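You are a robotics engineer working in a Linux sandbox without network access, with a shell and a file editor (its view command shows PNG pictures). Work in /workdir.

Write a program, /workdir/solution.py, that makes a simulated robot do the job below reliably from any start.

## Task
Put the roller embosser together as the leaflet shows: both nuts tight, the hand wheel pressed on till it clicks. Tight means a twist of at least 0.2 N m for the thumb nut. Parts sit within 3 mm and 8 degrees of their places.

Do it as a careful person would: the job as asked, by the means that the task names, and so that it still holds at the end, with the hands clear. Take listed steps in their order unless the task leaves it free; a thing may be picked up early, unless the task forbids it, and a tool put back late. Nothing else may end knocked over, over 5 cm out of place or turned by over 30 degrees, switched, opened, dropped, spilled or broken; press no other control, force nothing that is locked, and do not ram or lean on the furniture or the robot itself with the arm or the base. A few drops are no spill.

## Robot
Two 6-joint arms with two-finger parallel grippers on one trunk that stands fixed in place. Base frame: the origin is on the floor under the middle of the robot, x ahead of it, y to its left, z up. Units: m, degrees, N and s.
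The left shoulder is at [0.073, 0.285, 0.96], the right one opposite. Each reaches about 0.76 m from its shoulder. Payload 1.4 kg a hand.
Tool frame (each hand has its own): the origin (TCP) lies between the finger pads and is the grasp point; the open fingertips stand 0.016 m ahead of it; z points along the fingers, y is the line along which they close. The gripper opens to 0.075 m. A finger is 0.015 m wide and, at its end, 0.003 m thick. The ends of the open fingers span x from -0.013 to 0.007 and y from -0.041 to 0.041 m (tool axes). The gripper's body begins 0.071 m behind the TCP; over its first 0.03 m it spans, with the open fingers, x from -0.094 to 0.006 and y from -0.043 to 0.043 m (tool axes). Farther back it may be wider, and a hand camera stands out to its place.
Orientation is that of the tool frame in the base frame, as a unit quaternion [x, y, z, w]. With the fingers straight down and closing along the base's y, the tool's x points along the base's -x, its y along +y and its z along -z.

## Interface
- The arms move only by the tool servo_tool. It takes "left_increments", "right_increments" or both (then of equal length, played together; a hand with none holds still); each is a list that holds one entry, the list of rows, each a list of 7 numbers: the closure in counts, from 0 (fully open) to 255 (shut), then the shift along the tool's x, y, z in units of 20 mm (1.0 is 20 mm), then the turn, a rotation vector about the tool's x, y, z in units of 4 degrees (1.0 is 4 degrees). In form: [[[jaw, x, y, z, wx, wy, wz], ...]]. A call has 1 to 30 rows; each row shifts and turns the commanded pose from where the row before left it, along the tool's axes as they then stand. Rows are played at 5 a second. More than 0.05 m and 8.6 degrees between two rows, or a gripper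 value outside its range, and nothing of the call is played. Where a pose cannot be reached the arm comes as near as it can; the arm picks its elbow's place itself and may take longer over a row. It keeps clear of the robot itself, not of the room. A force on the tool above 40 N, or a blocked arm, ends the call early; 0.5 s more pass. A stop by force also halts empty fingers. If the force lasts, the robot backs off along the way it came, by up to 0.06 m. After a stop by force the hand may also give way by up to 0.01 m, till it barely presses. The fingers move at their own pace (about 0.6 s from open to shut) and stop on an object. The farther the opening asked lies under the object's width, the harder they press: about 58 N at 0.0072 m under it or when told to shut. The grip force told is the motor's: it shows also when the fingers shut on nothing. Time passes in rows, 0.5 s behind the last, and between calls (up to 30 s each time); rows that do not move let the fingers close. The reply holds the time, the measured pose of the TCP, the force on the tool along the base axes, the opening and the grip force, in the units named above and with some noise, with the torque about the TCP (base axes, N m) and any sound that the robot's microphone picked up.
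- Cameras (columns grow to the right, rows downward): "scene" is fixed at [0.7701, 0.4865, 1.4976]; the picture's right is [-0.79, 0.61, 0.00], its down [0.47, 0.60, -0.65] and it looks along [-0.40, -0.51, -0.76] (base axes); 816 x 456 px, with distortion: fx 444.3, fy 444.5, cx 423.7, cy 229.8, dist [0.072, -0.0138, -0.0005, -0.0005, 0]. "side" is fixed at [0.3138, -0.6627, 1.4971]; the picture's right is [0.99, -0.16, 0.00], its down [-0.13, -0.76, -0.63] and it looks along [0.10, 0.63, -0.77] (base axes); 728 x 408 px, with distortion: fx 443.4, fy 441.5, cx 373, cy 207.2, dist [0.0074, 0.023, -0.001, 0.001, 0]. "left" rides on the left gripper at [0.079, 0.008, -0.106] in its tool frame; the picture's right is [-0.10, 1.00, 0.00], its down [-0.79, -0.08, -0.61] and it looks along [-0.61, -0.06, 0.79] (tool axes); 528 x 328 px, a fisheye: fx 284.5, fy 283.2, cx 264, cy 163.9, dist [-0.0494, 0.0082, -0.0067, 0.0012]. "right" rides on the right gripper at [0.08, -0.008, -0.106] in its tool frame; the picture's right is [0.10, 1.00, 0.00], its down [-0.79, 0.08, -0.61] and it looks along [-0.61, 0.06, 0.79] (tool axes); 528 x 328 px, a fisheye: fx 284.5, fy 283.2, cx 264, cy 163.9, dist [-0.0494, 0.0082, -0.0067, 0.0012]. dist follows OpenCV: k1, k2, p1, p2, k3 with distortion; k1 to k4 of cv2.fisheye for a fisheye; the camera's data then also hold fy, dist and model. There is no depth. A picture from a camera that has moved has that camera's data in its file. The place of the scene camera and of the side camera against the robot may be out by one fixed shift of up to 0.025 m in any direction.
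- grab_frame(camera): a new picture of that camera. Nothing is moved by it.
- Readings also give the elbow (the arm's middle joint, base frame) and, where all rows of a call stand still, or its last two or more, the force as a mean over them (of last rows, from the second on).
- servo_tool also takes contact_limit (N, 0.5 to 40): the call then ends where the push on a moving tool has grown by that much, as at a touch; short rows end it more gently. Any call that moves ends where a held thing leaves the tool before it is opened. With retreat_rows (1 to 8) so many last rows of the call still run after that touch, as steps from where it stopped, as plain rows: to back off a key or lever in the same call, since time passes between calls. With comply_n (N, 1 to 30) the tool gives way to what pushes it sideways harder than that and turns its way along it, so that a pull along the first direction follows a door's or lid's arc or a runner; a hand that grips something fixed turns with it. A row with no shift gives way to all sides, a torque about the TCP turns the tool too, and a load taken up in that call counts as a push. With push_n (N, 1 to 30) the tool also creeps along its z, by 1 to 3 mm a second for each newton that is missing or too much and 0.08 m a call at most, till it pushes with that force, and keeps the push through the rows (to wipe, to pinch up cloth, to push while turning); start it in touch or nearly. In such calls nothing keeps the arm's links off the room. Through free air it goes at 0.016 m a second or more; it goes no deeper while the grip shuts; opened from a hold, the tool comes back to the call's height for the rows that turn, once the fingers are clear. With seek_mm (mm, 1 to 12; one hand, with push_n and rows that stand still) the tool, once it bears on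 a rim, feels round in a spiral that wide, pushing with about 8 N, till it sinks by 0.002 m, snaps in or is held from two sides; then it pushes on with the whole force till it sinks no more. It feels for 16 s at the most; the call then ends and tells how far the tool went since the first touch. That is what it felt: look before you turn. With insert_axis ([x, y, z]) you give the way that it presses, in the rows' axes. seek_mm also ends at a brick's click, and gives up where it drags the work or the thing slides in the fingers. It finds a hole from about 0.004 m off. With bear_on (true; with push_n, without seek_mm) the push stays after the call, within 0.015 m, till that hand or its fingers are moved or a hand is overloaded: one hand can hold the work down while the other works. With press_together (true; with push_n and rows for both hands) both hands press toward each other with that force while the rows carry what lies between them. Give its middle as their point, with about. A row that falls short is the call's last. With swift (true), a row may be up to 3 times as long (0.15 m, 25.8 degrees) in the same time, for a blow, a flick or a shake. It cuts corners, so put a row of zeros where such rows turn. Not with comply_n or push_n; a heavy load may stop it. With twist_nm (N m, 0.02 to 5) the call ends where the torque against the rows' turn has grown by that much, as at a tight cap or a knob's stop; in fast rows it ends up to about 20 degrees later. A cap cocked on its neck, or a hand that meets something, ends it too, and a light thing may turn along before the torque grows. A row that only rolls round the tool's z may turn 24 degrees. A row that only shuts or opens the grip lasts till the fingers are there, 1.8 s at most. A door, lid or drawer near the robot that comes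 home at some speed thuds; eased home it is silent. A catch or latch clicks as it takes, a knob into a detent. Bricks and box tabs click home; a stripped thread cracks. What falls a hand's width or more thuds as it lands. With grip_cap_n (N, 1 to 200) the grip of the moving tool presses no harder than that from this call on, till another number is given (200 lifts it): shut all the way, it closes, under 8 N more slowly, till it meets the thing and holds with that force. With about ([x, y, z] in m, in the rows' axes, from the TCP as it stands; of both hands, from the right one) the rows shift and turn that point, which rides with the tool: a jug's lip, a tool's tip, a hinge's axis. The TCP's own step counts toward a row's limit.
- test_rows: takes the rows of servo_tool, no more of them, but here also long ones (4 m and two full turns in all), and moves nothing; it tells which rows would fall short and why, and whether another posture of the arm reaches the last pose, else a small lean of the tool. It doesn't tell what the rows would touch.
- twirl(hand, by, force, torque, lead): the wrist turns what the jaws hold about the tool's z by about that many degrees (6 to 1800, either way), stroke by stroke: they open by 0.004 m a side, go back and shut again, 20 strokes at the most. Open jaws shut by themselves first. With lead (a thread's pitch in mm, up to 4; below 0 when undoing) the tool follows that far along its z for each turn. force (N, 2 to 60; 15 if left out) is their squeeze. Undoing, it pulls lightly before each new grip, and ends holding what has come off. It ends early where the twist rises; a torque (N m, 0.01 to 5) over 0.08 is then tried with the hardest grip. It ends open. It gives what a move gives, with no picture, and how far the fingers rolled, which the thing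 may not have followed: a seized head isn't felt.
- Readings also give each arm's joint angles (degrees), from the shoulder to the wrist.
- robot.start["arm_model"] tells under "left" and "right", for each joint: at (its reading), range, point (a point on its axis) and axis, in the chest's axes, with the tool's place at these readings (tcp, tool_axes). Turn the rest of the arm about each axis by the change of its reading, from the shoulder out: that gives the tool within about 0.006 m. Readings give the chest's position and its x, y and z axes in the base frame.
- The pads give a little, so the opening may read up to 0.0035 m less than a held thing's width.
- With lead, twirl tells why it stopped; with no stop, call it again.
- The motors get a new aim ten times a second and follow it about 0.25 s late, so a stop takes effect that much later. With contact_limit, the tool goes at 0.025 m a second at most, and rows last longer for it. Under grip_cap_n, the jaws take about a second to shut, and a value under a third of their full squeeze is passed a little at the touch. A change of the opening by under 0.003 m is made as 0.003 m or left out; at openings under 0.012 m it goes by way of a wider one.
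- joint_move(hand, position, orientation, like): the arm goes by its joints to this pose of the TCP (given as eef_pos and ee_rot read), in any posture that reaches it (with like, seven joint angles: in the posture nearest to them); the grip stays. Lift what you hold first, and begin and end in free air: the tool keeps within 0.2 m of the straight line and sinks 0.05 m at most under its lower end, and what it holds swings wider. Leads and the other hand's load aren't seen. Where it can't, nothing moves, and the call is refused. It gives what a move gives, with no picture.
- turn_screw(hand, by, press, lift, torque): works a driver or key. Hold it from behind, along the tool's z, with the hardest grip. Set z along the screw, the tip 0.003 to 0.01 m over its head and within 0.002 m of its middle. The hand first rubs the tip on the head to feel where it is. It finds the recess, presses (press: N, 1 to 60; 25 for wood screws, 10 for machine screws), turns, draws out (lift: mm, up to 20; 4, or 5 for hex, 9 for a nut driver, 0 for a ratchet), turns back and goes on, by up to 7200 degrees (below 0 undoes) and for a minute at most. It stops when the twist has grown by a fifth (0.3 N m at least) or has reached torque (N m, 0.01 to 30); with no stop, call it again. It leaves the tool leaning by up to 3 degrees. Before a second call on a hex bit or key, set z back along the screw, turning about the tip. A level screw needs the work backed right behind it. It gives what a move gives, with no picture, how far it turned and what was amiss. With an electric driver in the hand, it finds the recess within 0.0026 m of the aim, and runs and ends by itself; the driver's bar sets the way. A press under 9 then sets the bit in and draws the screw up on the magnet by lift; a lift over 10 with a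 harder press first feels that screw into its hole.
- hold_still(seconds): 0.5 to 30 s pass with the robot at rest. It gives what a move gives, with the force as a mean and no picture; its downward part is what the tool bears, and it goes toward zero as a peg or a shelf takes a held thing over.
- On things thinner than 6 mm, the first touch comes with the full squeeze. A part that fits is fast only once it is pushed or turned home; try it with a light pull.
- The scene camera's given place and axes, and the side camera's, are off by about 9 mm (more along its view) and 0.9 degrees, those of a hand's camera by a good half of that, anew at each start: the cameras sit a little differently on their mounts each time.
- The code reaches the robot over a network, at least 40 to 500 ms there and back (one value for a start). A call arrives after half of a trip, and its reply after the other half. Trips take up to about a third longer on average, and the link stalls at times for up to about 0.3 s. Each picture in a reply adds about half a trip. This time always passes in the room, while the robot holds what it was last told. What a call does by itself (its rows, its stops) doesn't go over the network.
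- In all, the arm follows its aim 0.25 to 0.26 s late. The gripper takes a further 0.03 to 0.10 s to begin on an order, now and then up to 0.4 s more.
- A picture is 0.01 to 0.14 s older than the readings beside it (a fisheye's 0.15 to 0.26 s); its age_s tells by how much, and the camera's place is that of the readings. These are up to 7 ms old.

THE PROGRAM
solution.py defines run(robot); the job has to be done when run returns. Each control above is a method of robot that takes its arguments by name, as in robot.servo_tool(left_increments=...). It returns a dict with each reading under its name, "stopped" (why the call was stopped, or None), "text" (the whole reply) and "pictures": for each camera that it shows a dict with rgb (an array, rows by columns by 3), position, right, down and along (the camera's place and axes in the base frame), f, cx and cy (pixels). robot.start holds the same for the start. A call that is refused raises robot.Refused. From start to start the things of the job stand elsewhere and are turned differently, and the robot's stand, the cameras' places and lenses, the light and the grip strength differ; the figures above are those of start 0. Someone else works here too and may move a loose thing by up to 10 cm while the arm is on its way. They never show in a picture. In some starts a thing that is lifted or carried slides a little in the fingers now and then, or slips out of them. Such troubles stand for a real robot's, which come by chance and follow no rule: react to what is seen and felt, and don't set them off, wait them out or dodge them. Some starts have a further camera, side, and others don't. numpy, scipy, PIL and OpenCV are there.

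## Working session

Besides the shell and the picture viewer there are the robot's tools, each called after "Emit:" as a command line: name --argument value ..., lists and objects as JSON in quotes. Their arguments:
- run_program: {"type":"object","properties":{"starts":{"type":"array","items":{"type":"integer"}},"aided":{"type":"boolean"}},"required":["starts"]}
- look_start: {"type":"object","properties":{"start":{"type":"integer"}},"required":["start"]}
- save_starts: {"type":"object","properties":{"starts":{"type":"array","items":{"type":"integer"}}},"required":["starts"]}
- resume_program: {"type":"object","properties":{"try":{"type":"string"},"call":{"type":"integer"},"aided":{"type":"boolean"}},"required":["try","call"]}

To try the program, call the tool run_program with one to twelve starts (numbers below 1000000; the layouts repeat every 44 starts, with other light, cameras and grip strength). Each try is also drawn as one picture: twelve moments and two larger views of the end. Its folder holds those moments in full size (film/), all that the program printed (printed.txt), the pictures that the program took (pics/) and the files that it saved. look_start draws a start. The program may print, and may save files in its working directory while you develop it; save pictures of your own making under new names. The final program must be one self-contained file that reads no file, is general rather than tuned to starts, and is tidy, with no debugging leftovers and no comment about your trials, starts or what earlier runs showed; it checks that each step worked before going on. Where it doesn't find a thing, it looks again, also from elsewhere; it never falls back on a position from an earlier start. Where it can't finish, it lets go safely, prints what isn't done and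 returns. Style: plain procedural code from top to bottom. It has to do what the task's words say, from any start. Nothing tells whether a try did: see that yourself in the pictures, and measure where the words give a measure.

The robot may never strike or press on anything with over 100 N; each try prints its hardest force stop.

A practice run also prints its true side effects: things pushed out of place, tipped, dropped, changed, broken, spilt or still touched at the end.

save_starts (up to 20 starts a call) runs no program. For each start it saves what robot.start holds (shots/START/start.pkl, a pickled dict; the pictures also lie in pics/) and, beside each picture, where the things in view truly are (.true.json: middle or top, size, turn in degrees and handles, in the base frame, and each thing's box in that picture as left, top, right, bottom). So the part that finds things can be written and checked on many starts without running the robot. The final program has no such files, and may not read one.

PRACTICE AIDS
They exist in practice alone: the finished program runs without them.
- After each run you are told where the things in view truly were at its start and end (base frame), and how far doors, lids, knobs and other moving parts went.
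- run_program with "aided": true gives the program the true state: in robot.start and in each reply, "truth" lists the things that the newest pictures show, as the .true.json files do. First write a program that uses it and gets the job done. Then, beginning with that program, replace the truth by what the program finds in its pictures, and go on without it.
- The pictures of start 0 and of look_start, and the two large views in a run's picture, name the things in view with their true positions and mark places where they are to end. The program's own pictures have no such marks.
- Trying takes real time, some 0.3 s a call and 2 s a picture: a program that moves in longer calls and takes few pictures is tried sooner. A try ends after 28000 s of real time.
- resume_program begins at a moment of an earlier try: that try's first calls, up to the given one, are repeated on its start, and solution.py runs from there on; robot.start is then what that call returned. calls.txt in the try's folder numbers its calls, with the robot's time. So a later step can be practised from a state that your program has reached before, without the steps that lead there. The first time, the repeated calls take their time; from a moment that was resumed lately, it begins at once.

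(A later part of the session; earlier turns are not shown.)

```bash
cd /workdir; cat src/g_detect.py
```

```text
# ---------------------------------------------------------------- finding the parts

# Mean and scatter of log(red / green), log(blue / green) and log(brightness), with the table top as white.
COLOURS = {"frame": ((0.62, 0.16, -0.05), (0.22, 0.09, 0.45)), "bridge": ((0.56, 0.15, 0.0), (0.2, 0.09, 0.4)),
           "pad": ((1.45, -0.15, -0.3), (0.33, 0.15, 0.7)), "half": ((0.16, -0.92, -0.3), (0.15, 0.3, 0.9)),
           "flower": ((0.19, -1.05, -0.1), (0.13, 0.32, 0.5)), "wheel": ((-1.3, -0.02, -0.6), (0.33, 0.12, 0.6)),
           "rubber": ((0.03, 0.0, -2.05), (0.14, 0.14, 0.45)), "double": ((0.02, -0.1, -0.5), (0.12, 0.14, 0.65)),
           "nut": ((-0.06, 0.09, 0.1), (0.08, 0.11, 0.5)), "feed": ((-0.04, 0.04, 0.3), (0.06, 0.07, 0.3)),
           "mat": ((-0.36, -0.16, -0.92), (0.09, 0.08, 0.32)), "wood": ((0.11, -0.3, -0.15), (0.07, 0.13, 0.3))}
# The ways a part can lie, each with the turn about the vertical after which it looks the same.
UPRIGHT, ON_SIDE, ON_END = np.eye(4), turn(Y, 90), turn(X, 90)
LIES = {"half": [(UPRIGHT, 180), (turn(X, 180), 180), (ON_SIDE, 360), (ON_END, 360)],
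        "double": [(UPRIGHT, 180), (ON_SIDE, 180), (ON_END, 180)], "pad": [(UPRIGHT, 180), (ON_SIDE, 180), (ON_END, 180)],
        "nut": [(UPRIGHT, 1), (ON_END, 180)], "wheel": [(UPRIGHT, 180), (ON_SIDE, 1)],
        "frame": [(UPRIGHT, 360)], "rubber": [(UPRIGHT, 360)], "flower": [(UPRIGHT, 180)],
        "bridge": [(UPRIGHT, 180)], "feed": [(UPRIGHT, 180)]}
# The share of its edges that the pictures have to bear out for a part to count as found.
LEAST_SUPPORT = {"frame": 0.27, "bridge": 0.36, "rubber": 0.23, "flower": 0.22, "feed": 0.36, "wheel": 0.33,
                 "pad": 0.33, "half": 0.33, "double": 0.38, "nut": 0.52}
STUB = np.outer(np.arange(96, 110), X) * MM
GRID = np.stack(np.meshgrid(np.arange(-204, 261, 4), np.arange(-580, 561, 4), [0], indexing="ij"), -1)[:, :, 0] * MM


def beyond_mat(cell, points):
    """How far outside the mat's edge the points lie, along the mat's x and y."""
    return np.abs(apply(inverse(cell["mat"]["pose"]), points)[..., :2]) - MAT_HALF * MM


def on_base(cell, points):
    """Which points are over the frame's base, once it is known."""
    if "frame" not in cell:
        return np.zeros(points.shape[:-1], bool)
    return (np.abs(apply(inverse(cell["frame"]["pose"]), points)[..., :2]) < BASE_HALF).all(-1)


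def ground_height(cell, points):
    return cell["mat"]["pose"][2, 3] + MM * np.where(on_base(cell, points), BASE_TOP, -MAT_THICKNESS * (beyond_mat(cell, points).max(-1) > 0))


def resting(cell, kind, where):
    """The pose moved up or down till the part's lowest corners are on the ground."""
    corners = apply(where, SHAPES[kind]["corners"])
    lowest = corners[:, 2].min()
    return shift(z=ground_height(cell, corners[corners[:, 2] < lowest + 1.5 * MM].mean(0)) - lowest) @ where


def bell(features, mean, scatter):
    return np.exp(-0.5 * np.square((features - np.float32(mean)) / np.float32(scatter)) @ np.ones(3, np.float32)) / np.float32(np.prod(scatter))


def colour_features(view):
    logs = np.log(balanced(view) + 0.04)
    features = np.dstack([logs[..., 0] - logs[..., 1], logs[..., 2] - logs[..., 1], logs.max(2)])
    features[view["rgb"].max(2) > 245, 1] *= 1.5
    return features


def study_colours(cell, view, sought=None):
    """Adds to a view its colour features, how likely each pixel is bare ground, and which pixels nothing known covers."""
    features = colour_features(view)
    rows, columns = features.shape[:2]
    coarse = np.stack(np.meshgrid(np.arange(0.5, columns, 2), np.arange(0.5, rows, 2)), -1)
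    view["rays"] = sight_lines(view["lens"], coarse)
    ground = on_plane(view["camera"], view["rays"], cell["mat"]["pose"][2, 3])
    outside = cv2.resize(beyond_mat(cell, ground).max(1).reshape(coarse.shape[:2]), (columns, rows))
    base = on_base(cell, on_plane(view["camera"], view["rays"], cell["mat"]["pose"][2, 3] + BASE_TOP * MM))
    base = cv2.resize(cv2.dilate(base.reshape(coarse.shape[:2]).astype(np.float32), np.ones((9, 9))), (columns, rows))
    table, small = np.zeros(3, np.float32), features[::4, ::4]
    for scatter in ((0.08, 0.08, 0.35), (0.04, 0.05, 0.15)):
        weights = (bell(small, table, scatter) * (outside[::4, ::4] > 0))[:, :, None] + np.float32(1e-3)
        table = cv2.GaussianBlur(small * weights, (0, 0), 6) / cv2.GaussianBlur(weights, (0, 0), 6)[:, :, None]
    view["features"] = features.astype(np.float16)
    view["ground"] = ((outside > -3 * MM) * bell(features, cv2.resize(table, (columns, rows)), (0.035, 0.045, 0.11))
                      + (outside < 3 * MM) * bell(features, *COLOURS["mat"]) + base * bell(features, *COLOURS["frame"])
                      + np.where(np.abs(outside + 3 * MM) < 8 * MM, 1, 0.03) * bell(features, *COLOURS["wood"])).astype(np.float32)
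    view["open"] = np.ones(coarse.shape[:2], np.float32)
    cover(view, gripper_shape(view["opening"])["pieces"][:7], view["camera"] @ inverse(view["arm"]["mount"]), 0.2)
    for thing in [cell["rests"], STAND] + cell["things"]:
        if thing is not sought:
            cover(view, thing["shape"]["pieces"][thing is cell.get("frame"):], thing["pose"], thing["shape"]["radius"])


def cover(view, pieces, where, radius):
    """Marks the pixels that show these convex pieces."""
    camera = inverse(where) @ view["camera"]
    rays = view["rays"] @ camera[:3, :3].T
    near = np.flatnonzero(np.linalg.norm(np.cross(rays, camera[:3, 3]), axis=1) < radius + 2 * MM)
    view["open"].flat[near[blocked(pieces, camera[:3, 3] + rays[near], camera[:3, 3], 1.5 * MM)]] = 0


def evidence(view, kind):
    """For each pixel, from -1 (surely not the colour of this kind of part) to 1 (surely so)."""
    own = bell(view["features"].astype(np.float32), *COLOURS[kind])
    return cv2.morphologyEx((own - view["ground"] - 1) / (own + view["ground"] + 1), cv2.MORPH_OPEN, np.ones((3, 3)))


def openness(view, pixels):
    return sample(view["open"], pixels / 2 - 0.25) * in_picture(view, pixels)


def from_above(cell, views, images, height):
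    """What the images show on the grid, at a height over the ground, and how well each place is seen."""
    points = apply(cell["mat"]["pose"], GRID.reshape(-1, 3))
    points[:, 2] = ground_height(cell, points) + height
    total, weights = 0, 1e-9
    for view, image in zip(views, images):
        local = apply(inverse(view["camera"]), points)
        pixels = project(view["lens"], local)
        weight = openness(view, pixels) * (0.3 / np.linalg.norm(local, axis=1)) ** 5
        total, weights = total + weight * sample(image, pixels), weights + weight
    return ((total - 0.02) / (weights + 0.02)).reshape(GRID.shape[:2]).astype(np.float32), weights.reshape(GRID.shape[:2])


def orientations(kind):
    step = 15 if SHAPES[kind]["radius"] < 0.04 else 4
    return [turn(Z, yaw) @ lie for lie, period in LIES[kind] for yaw in range(0, period, step)]


def likely_places(cell, views, images, kind, count):
    """Places where a patch has the part's colour and outline from above, each with the orientations that suit it."""
    shape, turns = SHAPES[kind], orientations(kind)
    above = from_above(cell, views, images, {"double": 20, "wheel": 24, "rubber": 18, "flower": 18}.get(kind, 10) * MM)[0]
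    if kind not in ("frame", "bridge"):
        length = 19 if shape["radius"] < 0.04 else 45
        above -= np.maximum(*[cv2.morphologyEx(above, cv2.MORPH_OPEN, np.ones(size)) for size in ((1, length), (length, 1))]) + 1
    half, scores = int(shape["radius"] / (4 * MM)) + 3, []
    skin = shape["skin"][np.abs(shape["skin"][:, 0]) < (0.05 if kind in ROLLERS else 1)]
    for where in turns:
        inside = np.zeros((2 * half + 1, 2 * half + 1), np.float32)
        inside[tuple((half + apply(where, skin)[:, :2] / (4 * MM)).round().astype(int).T)] = 1
        around = cv2.dilate(inside, np.ones((5, 5))) - inside
        scores.append(cv2.filter2D(above, -1, inside / inside.sum() - 0.4 * around / around.sum()).astype(np.float16))
    scores = np.array(scores)
    best, places = scores.max(0).astype(float), []
    best -= 12 * np.maximum(GRID[..., 0] - 0.17, 0) + 9 * (GRID[..., 0] < -0.19)
    while len(places) < count and best.max() > -0.45:
        row, column = np.unravel_index(best.argmax(), best.shape)
        local = scores[:, row, column]
        suited = local > local.max() - (0.16 if shape["radius"] > 0.04 else 9)
        turned = pose(cell["mat"]["pose"][:3, :3])
        place = apply(cell["mat"]["pose"], GRID[row, column])
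        places.append((np.r_[place[:2], ground_height(cell, place)], [turned @ where for where, keep in zip(turns, suited) if keep]))
        best[np.linalg.norm(GRID - GRID[row, column], axis=2) < max(0.022, 0.4 * shape["radius"])] = -9
    return places


def best_views(views, place, count):
    """The numbers of the views that show a place best."""
    marks = []
    for view in views:
        local = apply(inverse(view["camera"]), place + 0.015 * np.array([X + Z, Z - X, Y + Z, Z - Y, Z]))
        marks.append(openness(view, project(view["lens"], local)).mean() ** 2 / np.linalg.norm(local[-1]) ** 2)
    return [k for k in np.argsort(marks)[::-1][:count] if marks[k] > 0.2 * max(marks)]


def rate_pose(view, field, image, kind, where, moves):
    """How well edges and colour bear out a part at this pose plus each of the moves, and how much of it is in view."""
    shape, in_camera = SHAPES[kind], inverse(view["camera"]) @ where
    eye, moves = inverse(in_camera)[:3, 3], moves @ view["camera"][:3, :3]
    edges = drawn_edges(view, in_camera, *outline(shape, eye), shape["step"])
    if edges["length"].sum() < 30:
        return np.zeros(len(moves)), np.zeros(len(moves)), 0.0
    edges = thinned(edges, 48 if shape["radius"] < 0.04 else 120)
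    weights = openness(view, edges["pixels"]) / len(edges["pixels"])
    lines = agreement(field, edges["pixels"] + np.einsum("nij,mj->mni", edges["drift"], moves), edges["normals"]) @ weights
    facing = (shape["normals"] * unit(eye - shape["skin"])).sum(1).clip(0)
    if kind in ROLLERS:
        facing *= np.abs(shape["skin"][:, 0]) < 0.049
    chosen = np.searchsorted(np.cumsum(facing), spaced(0, facing.sum(), facing.sum() / 40))
    pixels, slope = project(view["lens"], apply(in_camera, shape["skin"][chosen]), True)
    colour = sample(image, pixels + np.einsum("nij,mj->mni", slope, moves)) @ openness(view, pixels) / len(pixels)
    return lines, colour, weights.sum()


def leaning(cell, kind, place, turns):
    """The orientations, and those that the part takes where it hangs over the edge of the mat."""
    beyond = beyond_mat(cell, place)
    if abs(beyond.max()) > 0.024 or SHAPES[kind]["radius"] > 0.04 or len(turns) > 100:
        return turns
    outward = cell["mat"]["pose"][:3, beyond.argmax()]
    axis = np.cross(Z, outward * np.sign(outward @ (place - cell["mat"]["pose"][:3, 3])))
    return turns + [turn(axis, tilt) @ where for tilt in (20, 31, 43) for where in turns if abs(where[2, 1]) < 0.5]


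def propped(turns):
    """Orientations of a part that has fallen with one side on something low."""
    return [turn(spin(np.radians(way) * Z) @ X, 27) @ where for way in range(0, 360, 45) for where in turns[::2]]


def settle(cell, views, thing, others, reaches=(3, 3, 2)):
    """Fits a part that lies on the ground; a part that comes out nearly level is fitted again as level."""
    kind = thing["kind"]
    raised, tilted = kind in ("bridge", "feed"), kind == "bridge" or np.abs(thing["pose"][2, :3]).max() < np.cos(np.radians(1))
    for _ in range(2):
        thing["spread"] = spread_of((4 * MM, 4 * MM, (5 if raised else 0.8) * MM), (6, 6, 8) if tilted else (0.3, 0.3, 8))
        adjust(views, [thing], reaches, others)
        axis = np.abs(thing["pose"][2, :3]).argmax()
        up = thing["pose"][:3, axis] * np.sign(thing["pose"][2, axis])
        if kind != "bridge" and angle_between(up, Z) < 7:
            thing["pose"], tilted = nudged(thing["pose"], np.r_[0, 0, 0, np.cross(up, Z)]), False
        if _ == 0 and not raised:
            thing["pose"] = resting(cell, kind, thing["pose"])


def merit(thing):
    """The length of a fitted thing's edges that is borne out, less what chance would give."""
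    return thing["seen"] * (thing["support"] - 0.24)


def bareness(views, points):
    """The share of these points at which, and just beside which, the views show bare ground."""
    bare, shown = 0.5, 1.0
    for view in views:
        pixels = project(view["lens"], apply(inverse(view["camera"]), points))
        weights = openness(view, pixels)
        bare, shown = bare + sample(cv2.erode(view["ground"] / (view["ground"] + 20), np.ones((3, 3))), pixels) @ weights, shown + weights.sum()
    return bare / shown


def appraise(views, thing, others):
    """Notes how much of a fitted part looks like bare ground, and how much better its edges match there than a little aside."""
    moves = [np.zeros(2)] + [radius * spin((k * np.pi / 4 + radius) * Z)[0, :2] for radius in (4, 7) for k in range(8)]
    borne = np.zeros(len(moves))
    for view in views:
        edges = edges_of(view, thing, *visible_outline(view, thing, others))
        if len(edges["points"]) > 5:
            borne += [edge_terms(view, dict(edges, pixels=edges["pixels"] + move), 2)[2] @ edges["length"] for move in moves]
    thing["distinct"] = (borne[0] - borne[1:].max()) / max(thing["seen"], 60)
    thing["bare"] = bareness(views, apply(thing["pose"], thing["shape"]["skin"][::5]))


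def borne_out(thing, expected=False):
    """Whether an appraised part is really there. Less is asked of one that is where it was expected."""
    least, plain = LEAST_SUPPORT[thing["kind"]] * (0.8 if expected else 1), 0.13 if expected else 0.22
    if thing["seen"] < 60 or thing["bare"] > 0.3 and thing["kind"] not in ("nut", "double"):
        return False
    return thing["support"] > least and thing["distinct"] > 0.03 or thing["distinct"] > plain


def with_groove(view, found, before):
    """The pose of a half bearing, turned over if need be: the wall of its groove shows dark red, its back doesn't."""
    eye = unit((inverse(found) @ view["camera"])[:3, 3])
    if abs(eye[0]) > 0.7:
        return found
    if abs(eye[2]) < 0.5 or abs(eye[1]) < 0.25 * abs(eye[2]):
        return found if found[:3, 2] @ before[:3, 2] > 0 else found @ turn(X, 180)
    facing = found if eye[2] > 0 else found @ turn(X, 180)
    top = np.array([[(x, y, 7) for x in range(-7, 8, 2)] for y in np.r_[-8.3, 8.3, -4.2:4.3:1.2]]) * MM
    pixels = project(view["lens"], apply(inverse(view["camera"]) @ facing, top.reshape(-1, 3))).reshape(len(top), -1, 2)
    logs = np.log(sample(cv2.GaussianBlur(view["rgb"], (0, 0), 0.5).astype(np.float32), pixels) + 6)
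    redness = np.median(logs[..., 0] - logs[..., 1], axis=1)
    return facing if (redness[2:-1] + redness[3:]).max() - redness[:2].sum() > 0.36 else facing @ turn(X, 180)


def fit_at(cell, views, images, kind, place, turns, others, reach=0.008):
    """The part near a place that suits the views best, with its mark, or None."""
    chosen = best_views(views, place, 3)
    if not chosen:
        return None
    views, images = [views[k] for k in chosen], [images[k] for k in chosen]
    nearness = min(np.linalg.norm(view["camera"][:3, 3] - place) for view in views)
    fields = [line_field(view, 1.6 if nearness > 0.22 else 2.2) for view in views]
    colour_weight = 0.08 if kind == "double" else 0.25
    heights = {"bridge": (0, 4, 8, 12), "feed": (0, 8)}.get(kind, (0,))
    moves = np.stack(np.meshgrid(*[np.arange(-reach, reach + 1e-6, 2 * MM)] * 2, np.array(heights) * MM), -1).reshape(-1, 3)

    def rate(where, steps):
        lines, colour, seen = zip(*[rate_pose(*shown, kind, where, steps) for shown in zip(views, fields, images)])
        return sum(lines) / (sum(seen) + 0.1), sum(colour) / (sum(seen) + 0.1)

    guesses, fitted = [], []
    for where in leaning(cell, kind, place, turns):
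        where = resting(cell, kind, shift(*place) @ where)
        lines, colour = rate(where, moves)
        marks = lines + colour_weight * colour
        guesses.append((marks.max(), shift(*moves[marks.argmax()]) @ where))
    for _, where in sorted(guesses, key=lambda guess: -guess[0])[:5]:
        thing = make_thing(kind, where, spread_of((3 * MM, 3 * MM, 4 * MM), (9, 5, 2)))
        if kind in ROLLERS + ("bridge",):
            thing["spread"] = spread_of((3 * MM, 3 * MM, 4 * MM), (10, 5, 2) if kind == "bridge" else (0.1, 0.3, 2), where[:3, :3])
            search_thing(views, thing, others)
        settle(cell, views, thing, others)
        thing["colour"] = rate(thing["pose"], np.zeros((1, 3)))[1][0]
        fitted.append(thing)
    best = max(fitted, key=lambda thing: merit(thing) / fitted[0]["seen"] + colour_weight * thing["colour"])
    if kind == "half":
        over = make_thing(kind, best["pose"] @ turn(X, 180))
        settle(cell, views, over, others)
        best = dict(max(best, over, key=merit), colour=best["colour"])
    if kind == "rubber" and bareness(views, apply(best["pose"], STUB)) > bareness(views, apply(best["pose"], -STUB)):
        best["pose"] = best["pose"] @ turn(Z, 180)
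        settle(cell, views, best, others)
    appraise(views, best, others)
    return best


def overlap(a, b):
    """Whether two parts would be in each other's place."""
    return (distance_to(b["shape"]["pieces"], apply(inverse(b["pose"]) @ a["pose"], a["shape"]["skin"])) < 0).mean() > 0.04
```

```bash
cd /workdir; cat src/h_robot.py src/j_survey.py
```

```text
# ---------------------------------------------------------------- moving the arms

class Trouble(Exception):
    """A step can't be done; the message says why."""


class Slip(Exception):
    """The held part has left the fingers."""


def take_in(cell, reply):
    """Notes the readings of a reply. Returns whether the call ran to its end."""
    cell["reply"] = reply
    cell["clicked"] |= any(sound in reply["text"] for sound in ("snap", "click"))
    for arm in cell["arms"]:
        hand = arm["hand"]
        arm["read"] = pose(Rotation.from_quat(reply[hand + "_ee_rot"]).as_matrix(), reply[hand + "_eef_pos"])
        arm["opening"] = reply[hand + "_grip_width"]
        if arm["held"]:
            arm["held"]["pose"] = tool_now(arm) @ arm["in hand"]
    return not reply.get("stopped")


def tool_now(arm):
    """Where the tool truly is: by the arm's error, and by what the newest picture showed beyond that."""
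    return nudged(true_tool(arm, arm["read"]), arm["beyond"])


def reading_for(arm, tool):
    return tool_at(arm, read_joints(arm, nudged(tool, -arm["beyond"])))


def rows_through(arm, readings):
    steps = [inverse(a) @ b for a, b in zip([arm["aim"]] + readings, readings)]
    jaw = float(np.clip(255 * (1 - arm["asked"] / 0.075), 0, 255))
    return [[jaw] + (step[:3, 3] / 0.02).tolist() + (np.degrees(spin_of(step)) / 4).tolist() for step in steps]


def grips(arm, width):
    """Whether the shut fingers have something of this width between them."""
    return max(width - 4.2 * MM, 0.7 * MM) < arm["opening"] < width + 2 * MM


def play(cell, paths, **options):
    """Commands arms through lists of poses, given as they are to read. Returns whether it ran to the end."""
    limits = (0.7, 25) if options.get("swift") else (0.24, 8.4)
    paths = [(arm, [step for a, b in zip([arm["aim"]] + readings, readings) for step in line(a, b, *limits)]) for arm, readings in paths]
    count = max(len(readings) for _, readings in paths)
    paths = [(arm, list(readings) + [readings[-1]] * (count - len(readings))) for arm, readings in paths]
    for first in range(0, count, 30):
        rows = {arm["hand"] + "_increments": [rows_through(arm, readings[first:first + 30])] for arm, readings in paths}
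        finished = take_in(cell, cell["robot"].servo_tool(**rows, **options))
        for arm, readings in paths:
            arm["aim"] = readings[first:first + 30][-1] if finished else arm["read"]
            if arm["held"] and ("left the tool" in str(cell["reply"]["stopped"]) or not grips(arm, arm["width"])):
                arm["held"] = None
                raise Slip()
        if not finished:
            return False
    return True


def line(start, end, speed=0.1, degrees=6):
    """Poses a row apart on the straight way, at about that speed (m/s) and with at most so many degrees a row."""
    distance, angle = apart(start, end)
    count = int(max(distance / (0.2 * speed), angle / degrees)) + 1
    return [nudged(start, gap(start, end) * (k + 1) / count) for k in range(count)]


def set_opening(cell, arm, opening):
    """Opens or shuts the fingers, and waits till they are there or press on something."""
    arm["asked"] = opening
    for _ in range(3):
        play(cell, [(arm, [arm["aim"]])])
        if abs(arm["opening"] - opening) < 3.5 * MM or arm["opening"] > opening and cell["reply"][arm["hand"] + "_finger_force"] > 20:
            return


def take_view(cell, arm):
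    reply = cell["robot"].grab_frame(camera=arm["hand"])
    return make_view(arm, reply["pictures"][arm["hand"]], arm["opening"])


def make_cell(robot):
    """The robot with its arms, the parts of the kit as far as they are known, and the fixed surroundings."""
    arms = [{"hand": hand, "held": None, "beyond": np.zeros(6), "shunned": []} for hand in ("left", "right")]
    cell = {"robot": robot, "arms": arms, "things": [], "mirages": [], "grasps": {}, "clicked": False}
    take_in(cell, robot.start)
    for arm in arms:
        swing_axis = robot.start["arm_model"][arm["hand"]]["point"][0]
        arm["shoulder"] = np.array([swing_axis[0], swing_axis[1], 0]) + robot.start["chest position"][2] * Z
        arm["error"], arm["error weights"] = usual_error(arm), first_error_weights(arm)
        arm["given mount"] = arm["mount"] = inverse(arm["read"]) @ given_pose(robot.start["pictures"][arm["hand"]])
        arm["aim"], arm["asked"] = arm["read"], arm["opening"]
    cell["blank view"] = {"rgb": robot.start["pictures"]["left"]["rgb"], "lens": robot.start["pictures"]["left"]}
    return cell


def through_joints(arm, waypoints):
    """Poses a row apart while the joints go through these sets of readings, slowly at both ends."""
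    waypoints = np.vstack([joints_at(arm, arm["aim"]), waypoints])
    places = np.linspace(0, len(waypoints) - 1, 4 * len(waypoints) + 5)
    fine = np.transpose([np.interp(places, np.arange(len(waypoints)), joint) for joint in waypoints.T])
    tools = tool_at(arm, fine)
    rows = np.cumsum([0] + [max(distance / 0.044, angle / 7.6, 1e-6) for distance, angle in map(apart, tools[:-1], tools[1:])])
    paces = np.ones(int(rows[-1] + 2.2))
    paces[0] = paces[-1] = 0.4
    marks = np.cumsum(paces) / paces.sum() * rows[-1]
    return list(tool_at(arm, np.transpose([np.interp(marks, rows, joint) for joint in fine.T])))


def needed_lift(cell, arm, tool):
    """By how much the tool has to be raised for it, and what it holds, to pass safely over everything near it."""
    points = gripper_shape(arm["asked"])["points"][::3]
    if arm["held"]:
        points = np.vstack([points, apply(arm["in hand"], arm["held"]["shape"]["points"][::8])])
    points = apply(tool, points)
    on_mat = apply(inverse(cell["mat"]["pose"]), points)
    floor = np.full(len(points), 0.035 if cell["things"] else 0.125)
    before_leaflet = (on_mat[:, 1] > -0.40) & (on_mat[:, 1] < 0.34)
    floor = np.maximum(floor, before_leaflet * np.minimum(2 * (on_mat[:, 0] - 0.158), 0.28))
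    floor = np.maximum(floor, (points[:, 0] < 0.172) * (0.88 - cell["mat"]["pose"][2, 3]))
    for thing in cell["things"]:
        if thing is not arm["held"]:
            corners = thing["shape"]["corners"]
            local = apply(inverse(thing["pose"]), points * (1, 1, 0) + thing["pose"][2, 3] * Z)
            near = np.linalg.norm(local - np.clip(local, corners.min(0), corners.max(0)), axis=1) < 0.035
            floor = np.maximum(floor, near * (apply(thing["pose"], corners)[:, 2].max() - cell["mat"]["pose"][2, 3] + 0.014))
    return max((floor - on_mat[:, 2]).max(), 0.0)


def way_to(cell, arm, tool):
    """Poses a row apart: up as far as needed, over whatever lies between, and down to the tool pose."""
    start, end = joints_at(arm, tool_now(arm)), joints_at(arm, tool)
    tools = tool_at(arm, np.linspace(start, end, int(np.degrees(np.abs(end - start).max()) / 3.5) + 3))
    lifts = np.array([needed_lift(cell, arm, one) for one in tools])
    steps = np.abs(np.subtract.outer(np.arange(len(lifts)), np.arange(len(lifts))))
    lifts = (lifts - 0.012 * np.maximum(steps - 1, 0)).max(1)
    raised = [shift(z=lift) @ tools[0] for lift in np.arange(0.015, lifts[0], 0.015)]
    raised += [shift(z=lift) @ one for lift, one in zip(lifts, tools)]
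    raised += [shift(z=lift) @ tool for lift in np.arange(0, lifts[-1] + 1e-6, 0.015)[::-1]]
    return through_joints(arm, within_limits(arm, np.array(raised)))


def within_limits(arm, tools):
    """The joint readings for these poses; a pose beyond the wrist's range is tipped about the fingertips."""
    highest = JOINT_HIGH[3] - max(joint_errors(arm["error"], np.radians([0, 30, 70, 80, 0, 0]))[3], 0) + np.radians(1)
    for _ in range(6):
        joints = read_joints(arm, tools)
        tips = np.maximum(joints[:, 3] - highest, 0) + np.maximum(JOINT_LOW[2] - np.radians(2) - joints[:, 2], 0) / 2
        tools = np.array([nudged(one, np.r_[0, 0, 0, 0.6 * tip * np.sin(swing), -0.6 * tip * np.cos(swing), 0], apply(one, 0.016 * Z))
                          for one, tip, swing in zip(tools, np.minimum(tips, 0.3), joints[:, 0])])
    return np.clip(read_joints(arm, tools), JOINT_LOW - np.radians(3), JOINT_HIGH + np.radians(3))


def cut_short(arm):
    """Whether the arm is farther from its aim than it trails in free air; the robot drops what it can't reach."""
    distance, angle = apart(arm["aim"], arm["read"])
    return distance > 0.014 or angle > 2.2


def travel(cell, arm, tool, rest=1):
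    """Takes the tool to a pose over whatever lies between. Returns whether it got there."""
    for _ in range(3):
        if cut_short(arm):
            arm["aim"] = arm["read"]
        readings = way_to(cell, arm, tool)
        arm["beyond"] = np.zeros(6)
        if play(cell, [(arm, readings + readings[-1:] * rest)]) and not cut_short(arm):
            return True
    arm["shunned"].append(tool)
    return False


def park_joints(arm):
    return np.radians([20 * np.sign(arm["shoulder"][1]), 0, 95, 76, 0, 0])


def park(cell, arm):
    tool = true_tool(arm, tool_at(arm, park_joints(arm)))
    if apart(tool_now(arm), tool)[0] > 0.02:
        travel(cell, arm, tool, 0)


def other_arm(cell, arm):
    return cell["arms"][arm is cell["arms"][0]]


def viewpoint(cell, arm, spot, distance, aside=0, tilt=-10):
    """A tool pose from which the hand's camera sees the spot above the fingers, and what that pose costs."""
    ray = arm["mount"][:3, :3] @ unit(np.array([0, -0.3, 1]))
    headings, tilts = [grid.ravel() for grid in np.meshgrid(np.arange(-90, 91, 15), np.arange(-10, 51, 5))]
    rotations = Rotation.from_euler("ZY", np.c_[headings + heading(spot - arm["shoulder"]), -tilts], degrees=True).as_matrix() @ DOWN
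    tools = np.array([pose(rotation, spot - rotation @ (arm["mount"][:3, 3] + distance * ray)) for rotation in rotations])
    costs = np.abs(tilts - tilt) + 0.4 * np.abs(headings - aside) + 30 * np.maximum(2 - joint_room(arm, tools), 0)
    costs += 3000 * np.maximum(0.16 - np.hypot(*(tools[:, :2, 3] - arm["shoulder"][:2]).T), 0)
    eyes = tools[:, :3, :3] @ arm["mount"][:3, 3] + tools[:, :3, 3]
    costs += 60 * blocked(STAND["shape"]["pieces"], eyes, spot - 0.05 * X)
    best = np.argsort(costs)[:12]
    lifts = np.array([needed_lift(cell, arm, tools[k]) for k in best])
    choice = np.argmin(costs[best] + 500 * lifts)
    return shift(z=lifts[choice]) @ tools[best[choice]], costs[best[choice]]


# ---------------------------------------------------------------- surveying the table

NEARLY_SHUT = 0.014
SURVEY_SPOTS = {"left": [(-50, 270), (140, 330), (80, 60), (-110, 60)],
                "right": [(-110, -80), (60, -170), (-70, -270), (150, -400), (20, -440), (-120, -430)]}


def first_views(cell):
    """The pictures of the start and one from each arm's resting place. They tell how the cameras sit and where the mat is."""
    views = [make_view(arm, cell["robot"].start["pictures"][arm["hand"]], arm["opening"]) for arm in cell["arms"]]
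    ways = []
    for arm in cell["arms"]:
        arm["asked"] = NEARLY_SHUT
        way = through_joints(arm, park_joints(arm))
        ways.append((arm, way + way[-1:]))
    play(cell, ways)
    return views + [take_view(cell, arm) for arm in cell["arms"]]


def view_of(cell, arm, spot, distance, aside=0):
    park(cell, other_arm(cell, arm))
    if not arm["held"]:
        arm["asked"] = NEARLY_SHUT
    travel(cell, arm, viewpoint(cell, arm, spot, distance, aside)[0])
    return take_view(cell, arm)


def tour(cell, arm, aside=0):
    return [view_of(cell, arm, apply(cell["mat"]["pose"], (x * MM, y * MM, 0)), 0.29, aside) for x, y in SURVEY_SPOTS[arm["hand"]]]


def best_viewer(cell, spot):
    return min((arm for arm in cell["arms"] if not arm["held"]), key=lambda arm: np.linalg.norm(spot - arm["shoulder"]))


def fit_camera(view, things, others, reaches, enough):
    """Fits a view's camera and copies of the things in it, searching more widely unless they match well enough. Returns the copies."""
    start, best = view["camera"], None
    for width in (1, 2.5):
        view["camera"], copies = start, [dict(thing) for thing in things]
        search_camera(view, copies, copies + others, spread_of(2 * MM * width, 0.5 * width))
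        adjust([view], copies, reaches, copies + others, CAMERA_SPREAD * width ** 1.5)
        match = sum(thing["seen"] * thing["support"] for thing in copies) / sum(thing["seen"] for thing in copies)
        if not best or match > best[0] + 0.1:
            best = match, view["camera"], copies
        if match > enough:
            break
    view["match"], view["camera"], copies = best
    return copies


def align(cell, view, doubted=None):
    """Fits a view's camera to the mat and to the parts that lie where they are known to."""
    known = [thing for thing in cell["things"] if thing is not doubted and not (thing["seat"] and doubted is cell["frame"])
             and np.linalg.norm(thing["pose"][:3, 3] - view["camera"][:3, 3]) < 0.25 + thing["shape"]["radius"]]
    fit_camera(view, [dict(thing, spread=spread_of(0.7 * MM, 0.5)) for thing in [cell["mat"]] + known], [], (3, 3, 2), 0.5)
    view["arm"]["beyond"] = gap(true_tool(view["arm"], view["read"]), view["camera"] @ inverse(view["arm"]["mount"]))


def prepare(cell, view):
    align(cell, view)
    study_colours(cell, view)
    return view


def missing(cell, kind):
    return COUNTS[kind] - sum(thing["kind"] == kind for thing in cell["things"])


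def accept(cell, views, thing):
    """Adds a part to those known, if it is borne out and in no other's place. Returns whether it did."""
    if not thing or not borne_out(thing) or thing["colour"] < -0.55 and thing["distinct"] < 0.22:
        return False
    if any(overlap(thing, other) for other in cell["things"]):
        return False
    if thing["distinct"] < 0.25 and any(np.linalg.norm(place - thing["pose"][:3, 3]) < 0.025 for place in cell["mirages"]):
        return False
    if thing["kind"] in ("flower", "wheel") and thing["pose"][:3, 0] @ (cell["mat"]["pose"][:3, 1] - 2 * Z) > 0:
        thing["pose"] = thing["pose"] @ turn(Z, 180)
    cell["things"].append(thing)
    for view in views:
        cover(view, thing["shape"]["pieces"], thing["pose"], thing["shape"]["radius"])
    return True


def find_parts(cell, views, kind, closer_looks=0):
    """Finds the missing parts of a kind in the views, taking so many closer views of places that are in doubt."""
    images, small = [evidence(view, kind) for view in views], SHAPES[kind]["radius"] < 0.04
    for place, turns in likely_places(cell, views, images, kind, 2 * missing(cell, kind) + 3):
        taken = any(distance_to(thing["shape"]["pieces"], apply(inverse(thing["pose"]), place + 0.01 * Z)[None])[0] < 0.006 for thing in cell["things"])
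        if missing(cell, kind) and not taken:
            if closer_looks > 0:
                views.append(prepare(cell, view_of(cell, best_viewer(cell, place), place, 0.19 if small else 0.25, 30)))
                images.append(evidence(views[-1], kind))
            thing = fit_at(cell, views, images, kind, place, turns, cell["things"], 0.02 if kind == "double" else 0.008)
            if not accept(cell, views, thing) and closer_looks > 0 and small and thing and thing["colour"] > -0.2:
                accept(cell, views, fit_at(cell, views, images, kind, place, propped(turns), cell["things"]))
            closer_looks -= 1


def fit_together(cell, views):
    """Fits the mat, the parts, the cameras and the arms' errors to each other."""
    mat, things = cell["mat"], cell["things"]
    mat["spread"] = spread_of(4 * MM, (0.001, 0.001, 2))
    for thing in things:
        level = np.abs(thing["pose"][2, :3]).max() > np.cos(np.radians(0.5)) and thing["kind"] != "bridge"
        thing["spread"] = spread_of(4 * MM, (0.1, 0.1, 4) if level else 4)
    for arm in cell["arms"]:
        arm["error"] = usual_error(arm)
    adjust(views, [mat] + things, (4, 4, 3, 2, 2, 2), things, CAMERA_SPREAD, cell["arms"])
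    cell.update({kind: make_thing(kind, mat["pose"]) for kind in ("ground", "rests", "rim")})
    cell["leaflet"] = make_thing("leaflet", mat["pose"] @ LEAFLET_ON_MAT)


def study_views(cell, views):
    for arm in cell["arms"]:
        find_white(arm, [view for view in views if view["arm"] is arm])
    cell["mat"] = find_mat(views)
    align_with_mat(views, cell["mat"], cell["arms"])
    fit_together(cell, views)
    for view in views:
        study_colours(cell, view)
    for kind in COUNTS:
        find_parts(cell, views, kind)
        if kind in ("frame", "feed"):
            for view in views:
                search_camera(view, [cell["mat"]] + cell["things"], cell["things"], spread_of(4 * MM, 1.2))
            fit_together(cell, views)
    fit_together(cell, views)
    for arm in cell["arms"]:
        arm["error weights"] = 0.5 * (arm["fit weights"] + arm["error weights"])


def survey(cell):
    """Finds the mat and the parts, and learns by how much each arm's readings are out."""
    views = first_views(cell)
    for arm in cell["arms"]:
        own = [view for view in views if view["arm"] is arm]
        find_mount(arm, own)
        find_white(arm, own)
    cell["mat"] = find_mat(views)
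    if not cell["mat"]:
        raise Trouble("the mat with the kit was not found")
    for arm in cell["arms"]:
        views += tour(cell, arm)
    study_views(cell, views)
    for kind in COUNTS:
        if missing(cell, kind):
            find_parts(cell, views, kind, 3)
    if missing(cell, "frame"):
        search(cell, "frame")
    if missing(cell, "frame"):
        raise Trouble("the frame was not found")
    cell["frame"] = next(thing for thing in cell["things"] if thing["kind"] == "frame")


def loose_parts(cell):
    return [thing for thing in cell["things"] if thing["kind"] != "frame" and not thing["seat"]]


def forget(cell, thing):
    cell["things"] = [other for other in cell["things"] if other is not thing]


def find_again(cell, views, kind):
    """Finds the missing parts of a kind in the views, and first those that the views show to have been moved."""
    moved = []
    for thing in loose_parts(cell):
        guess = make_thing(thing["kind"], thing["pose"], spread_of(MM, 1))
        nearest = sorted(views, key=lambda view: apart(view["camera"], thing["pose"])[0])[:3]
        adjust(nearest, [guess], (3, 2, 2), [other for other in cell["things"] if other is not thing])
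        if guess["seen"] > 150 and guess["support"] < 0.8 * LEAST_SUPPORT[thing["kind"]]:
            forget(cell, thing)
            moved.append(thing["kind"])
    for view in views:
        study_colours(cell, view)
    for one in COUNTS:
        if one == kind or one in moved:
            find_parts(cell, views, one)


def search(cell, kind, near=None):
    """Looks for a missing part: round the place where it was, then over the whole table, each time from other sides."""
    for aside in (0, 40, -40):
        views = []
        if near is not None:
            views += [prepare(cell, view_of(cell, best_viewer(cell, near), near + offset * Y, 0.3, aside)) for offset in (0.04, -0.04)]
            find_again(cell, views, kind)
        if missing(cell, kind):
            views += [prepare(cell, view) for arm in cell["arms"] if not arm["held"] for view in tour(cell, arm, aside)]
            find_again(cell, views, kind)
        if missing(cell, kind):
            find_parts(cell, views, kind, 4)
        if not missing(cell, kind):
            return
        cell["mirages"] = []
```

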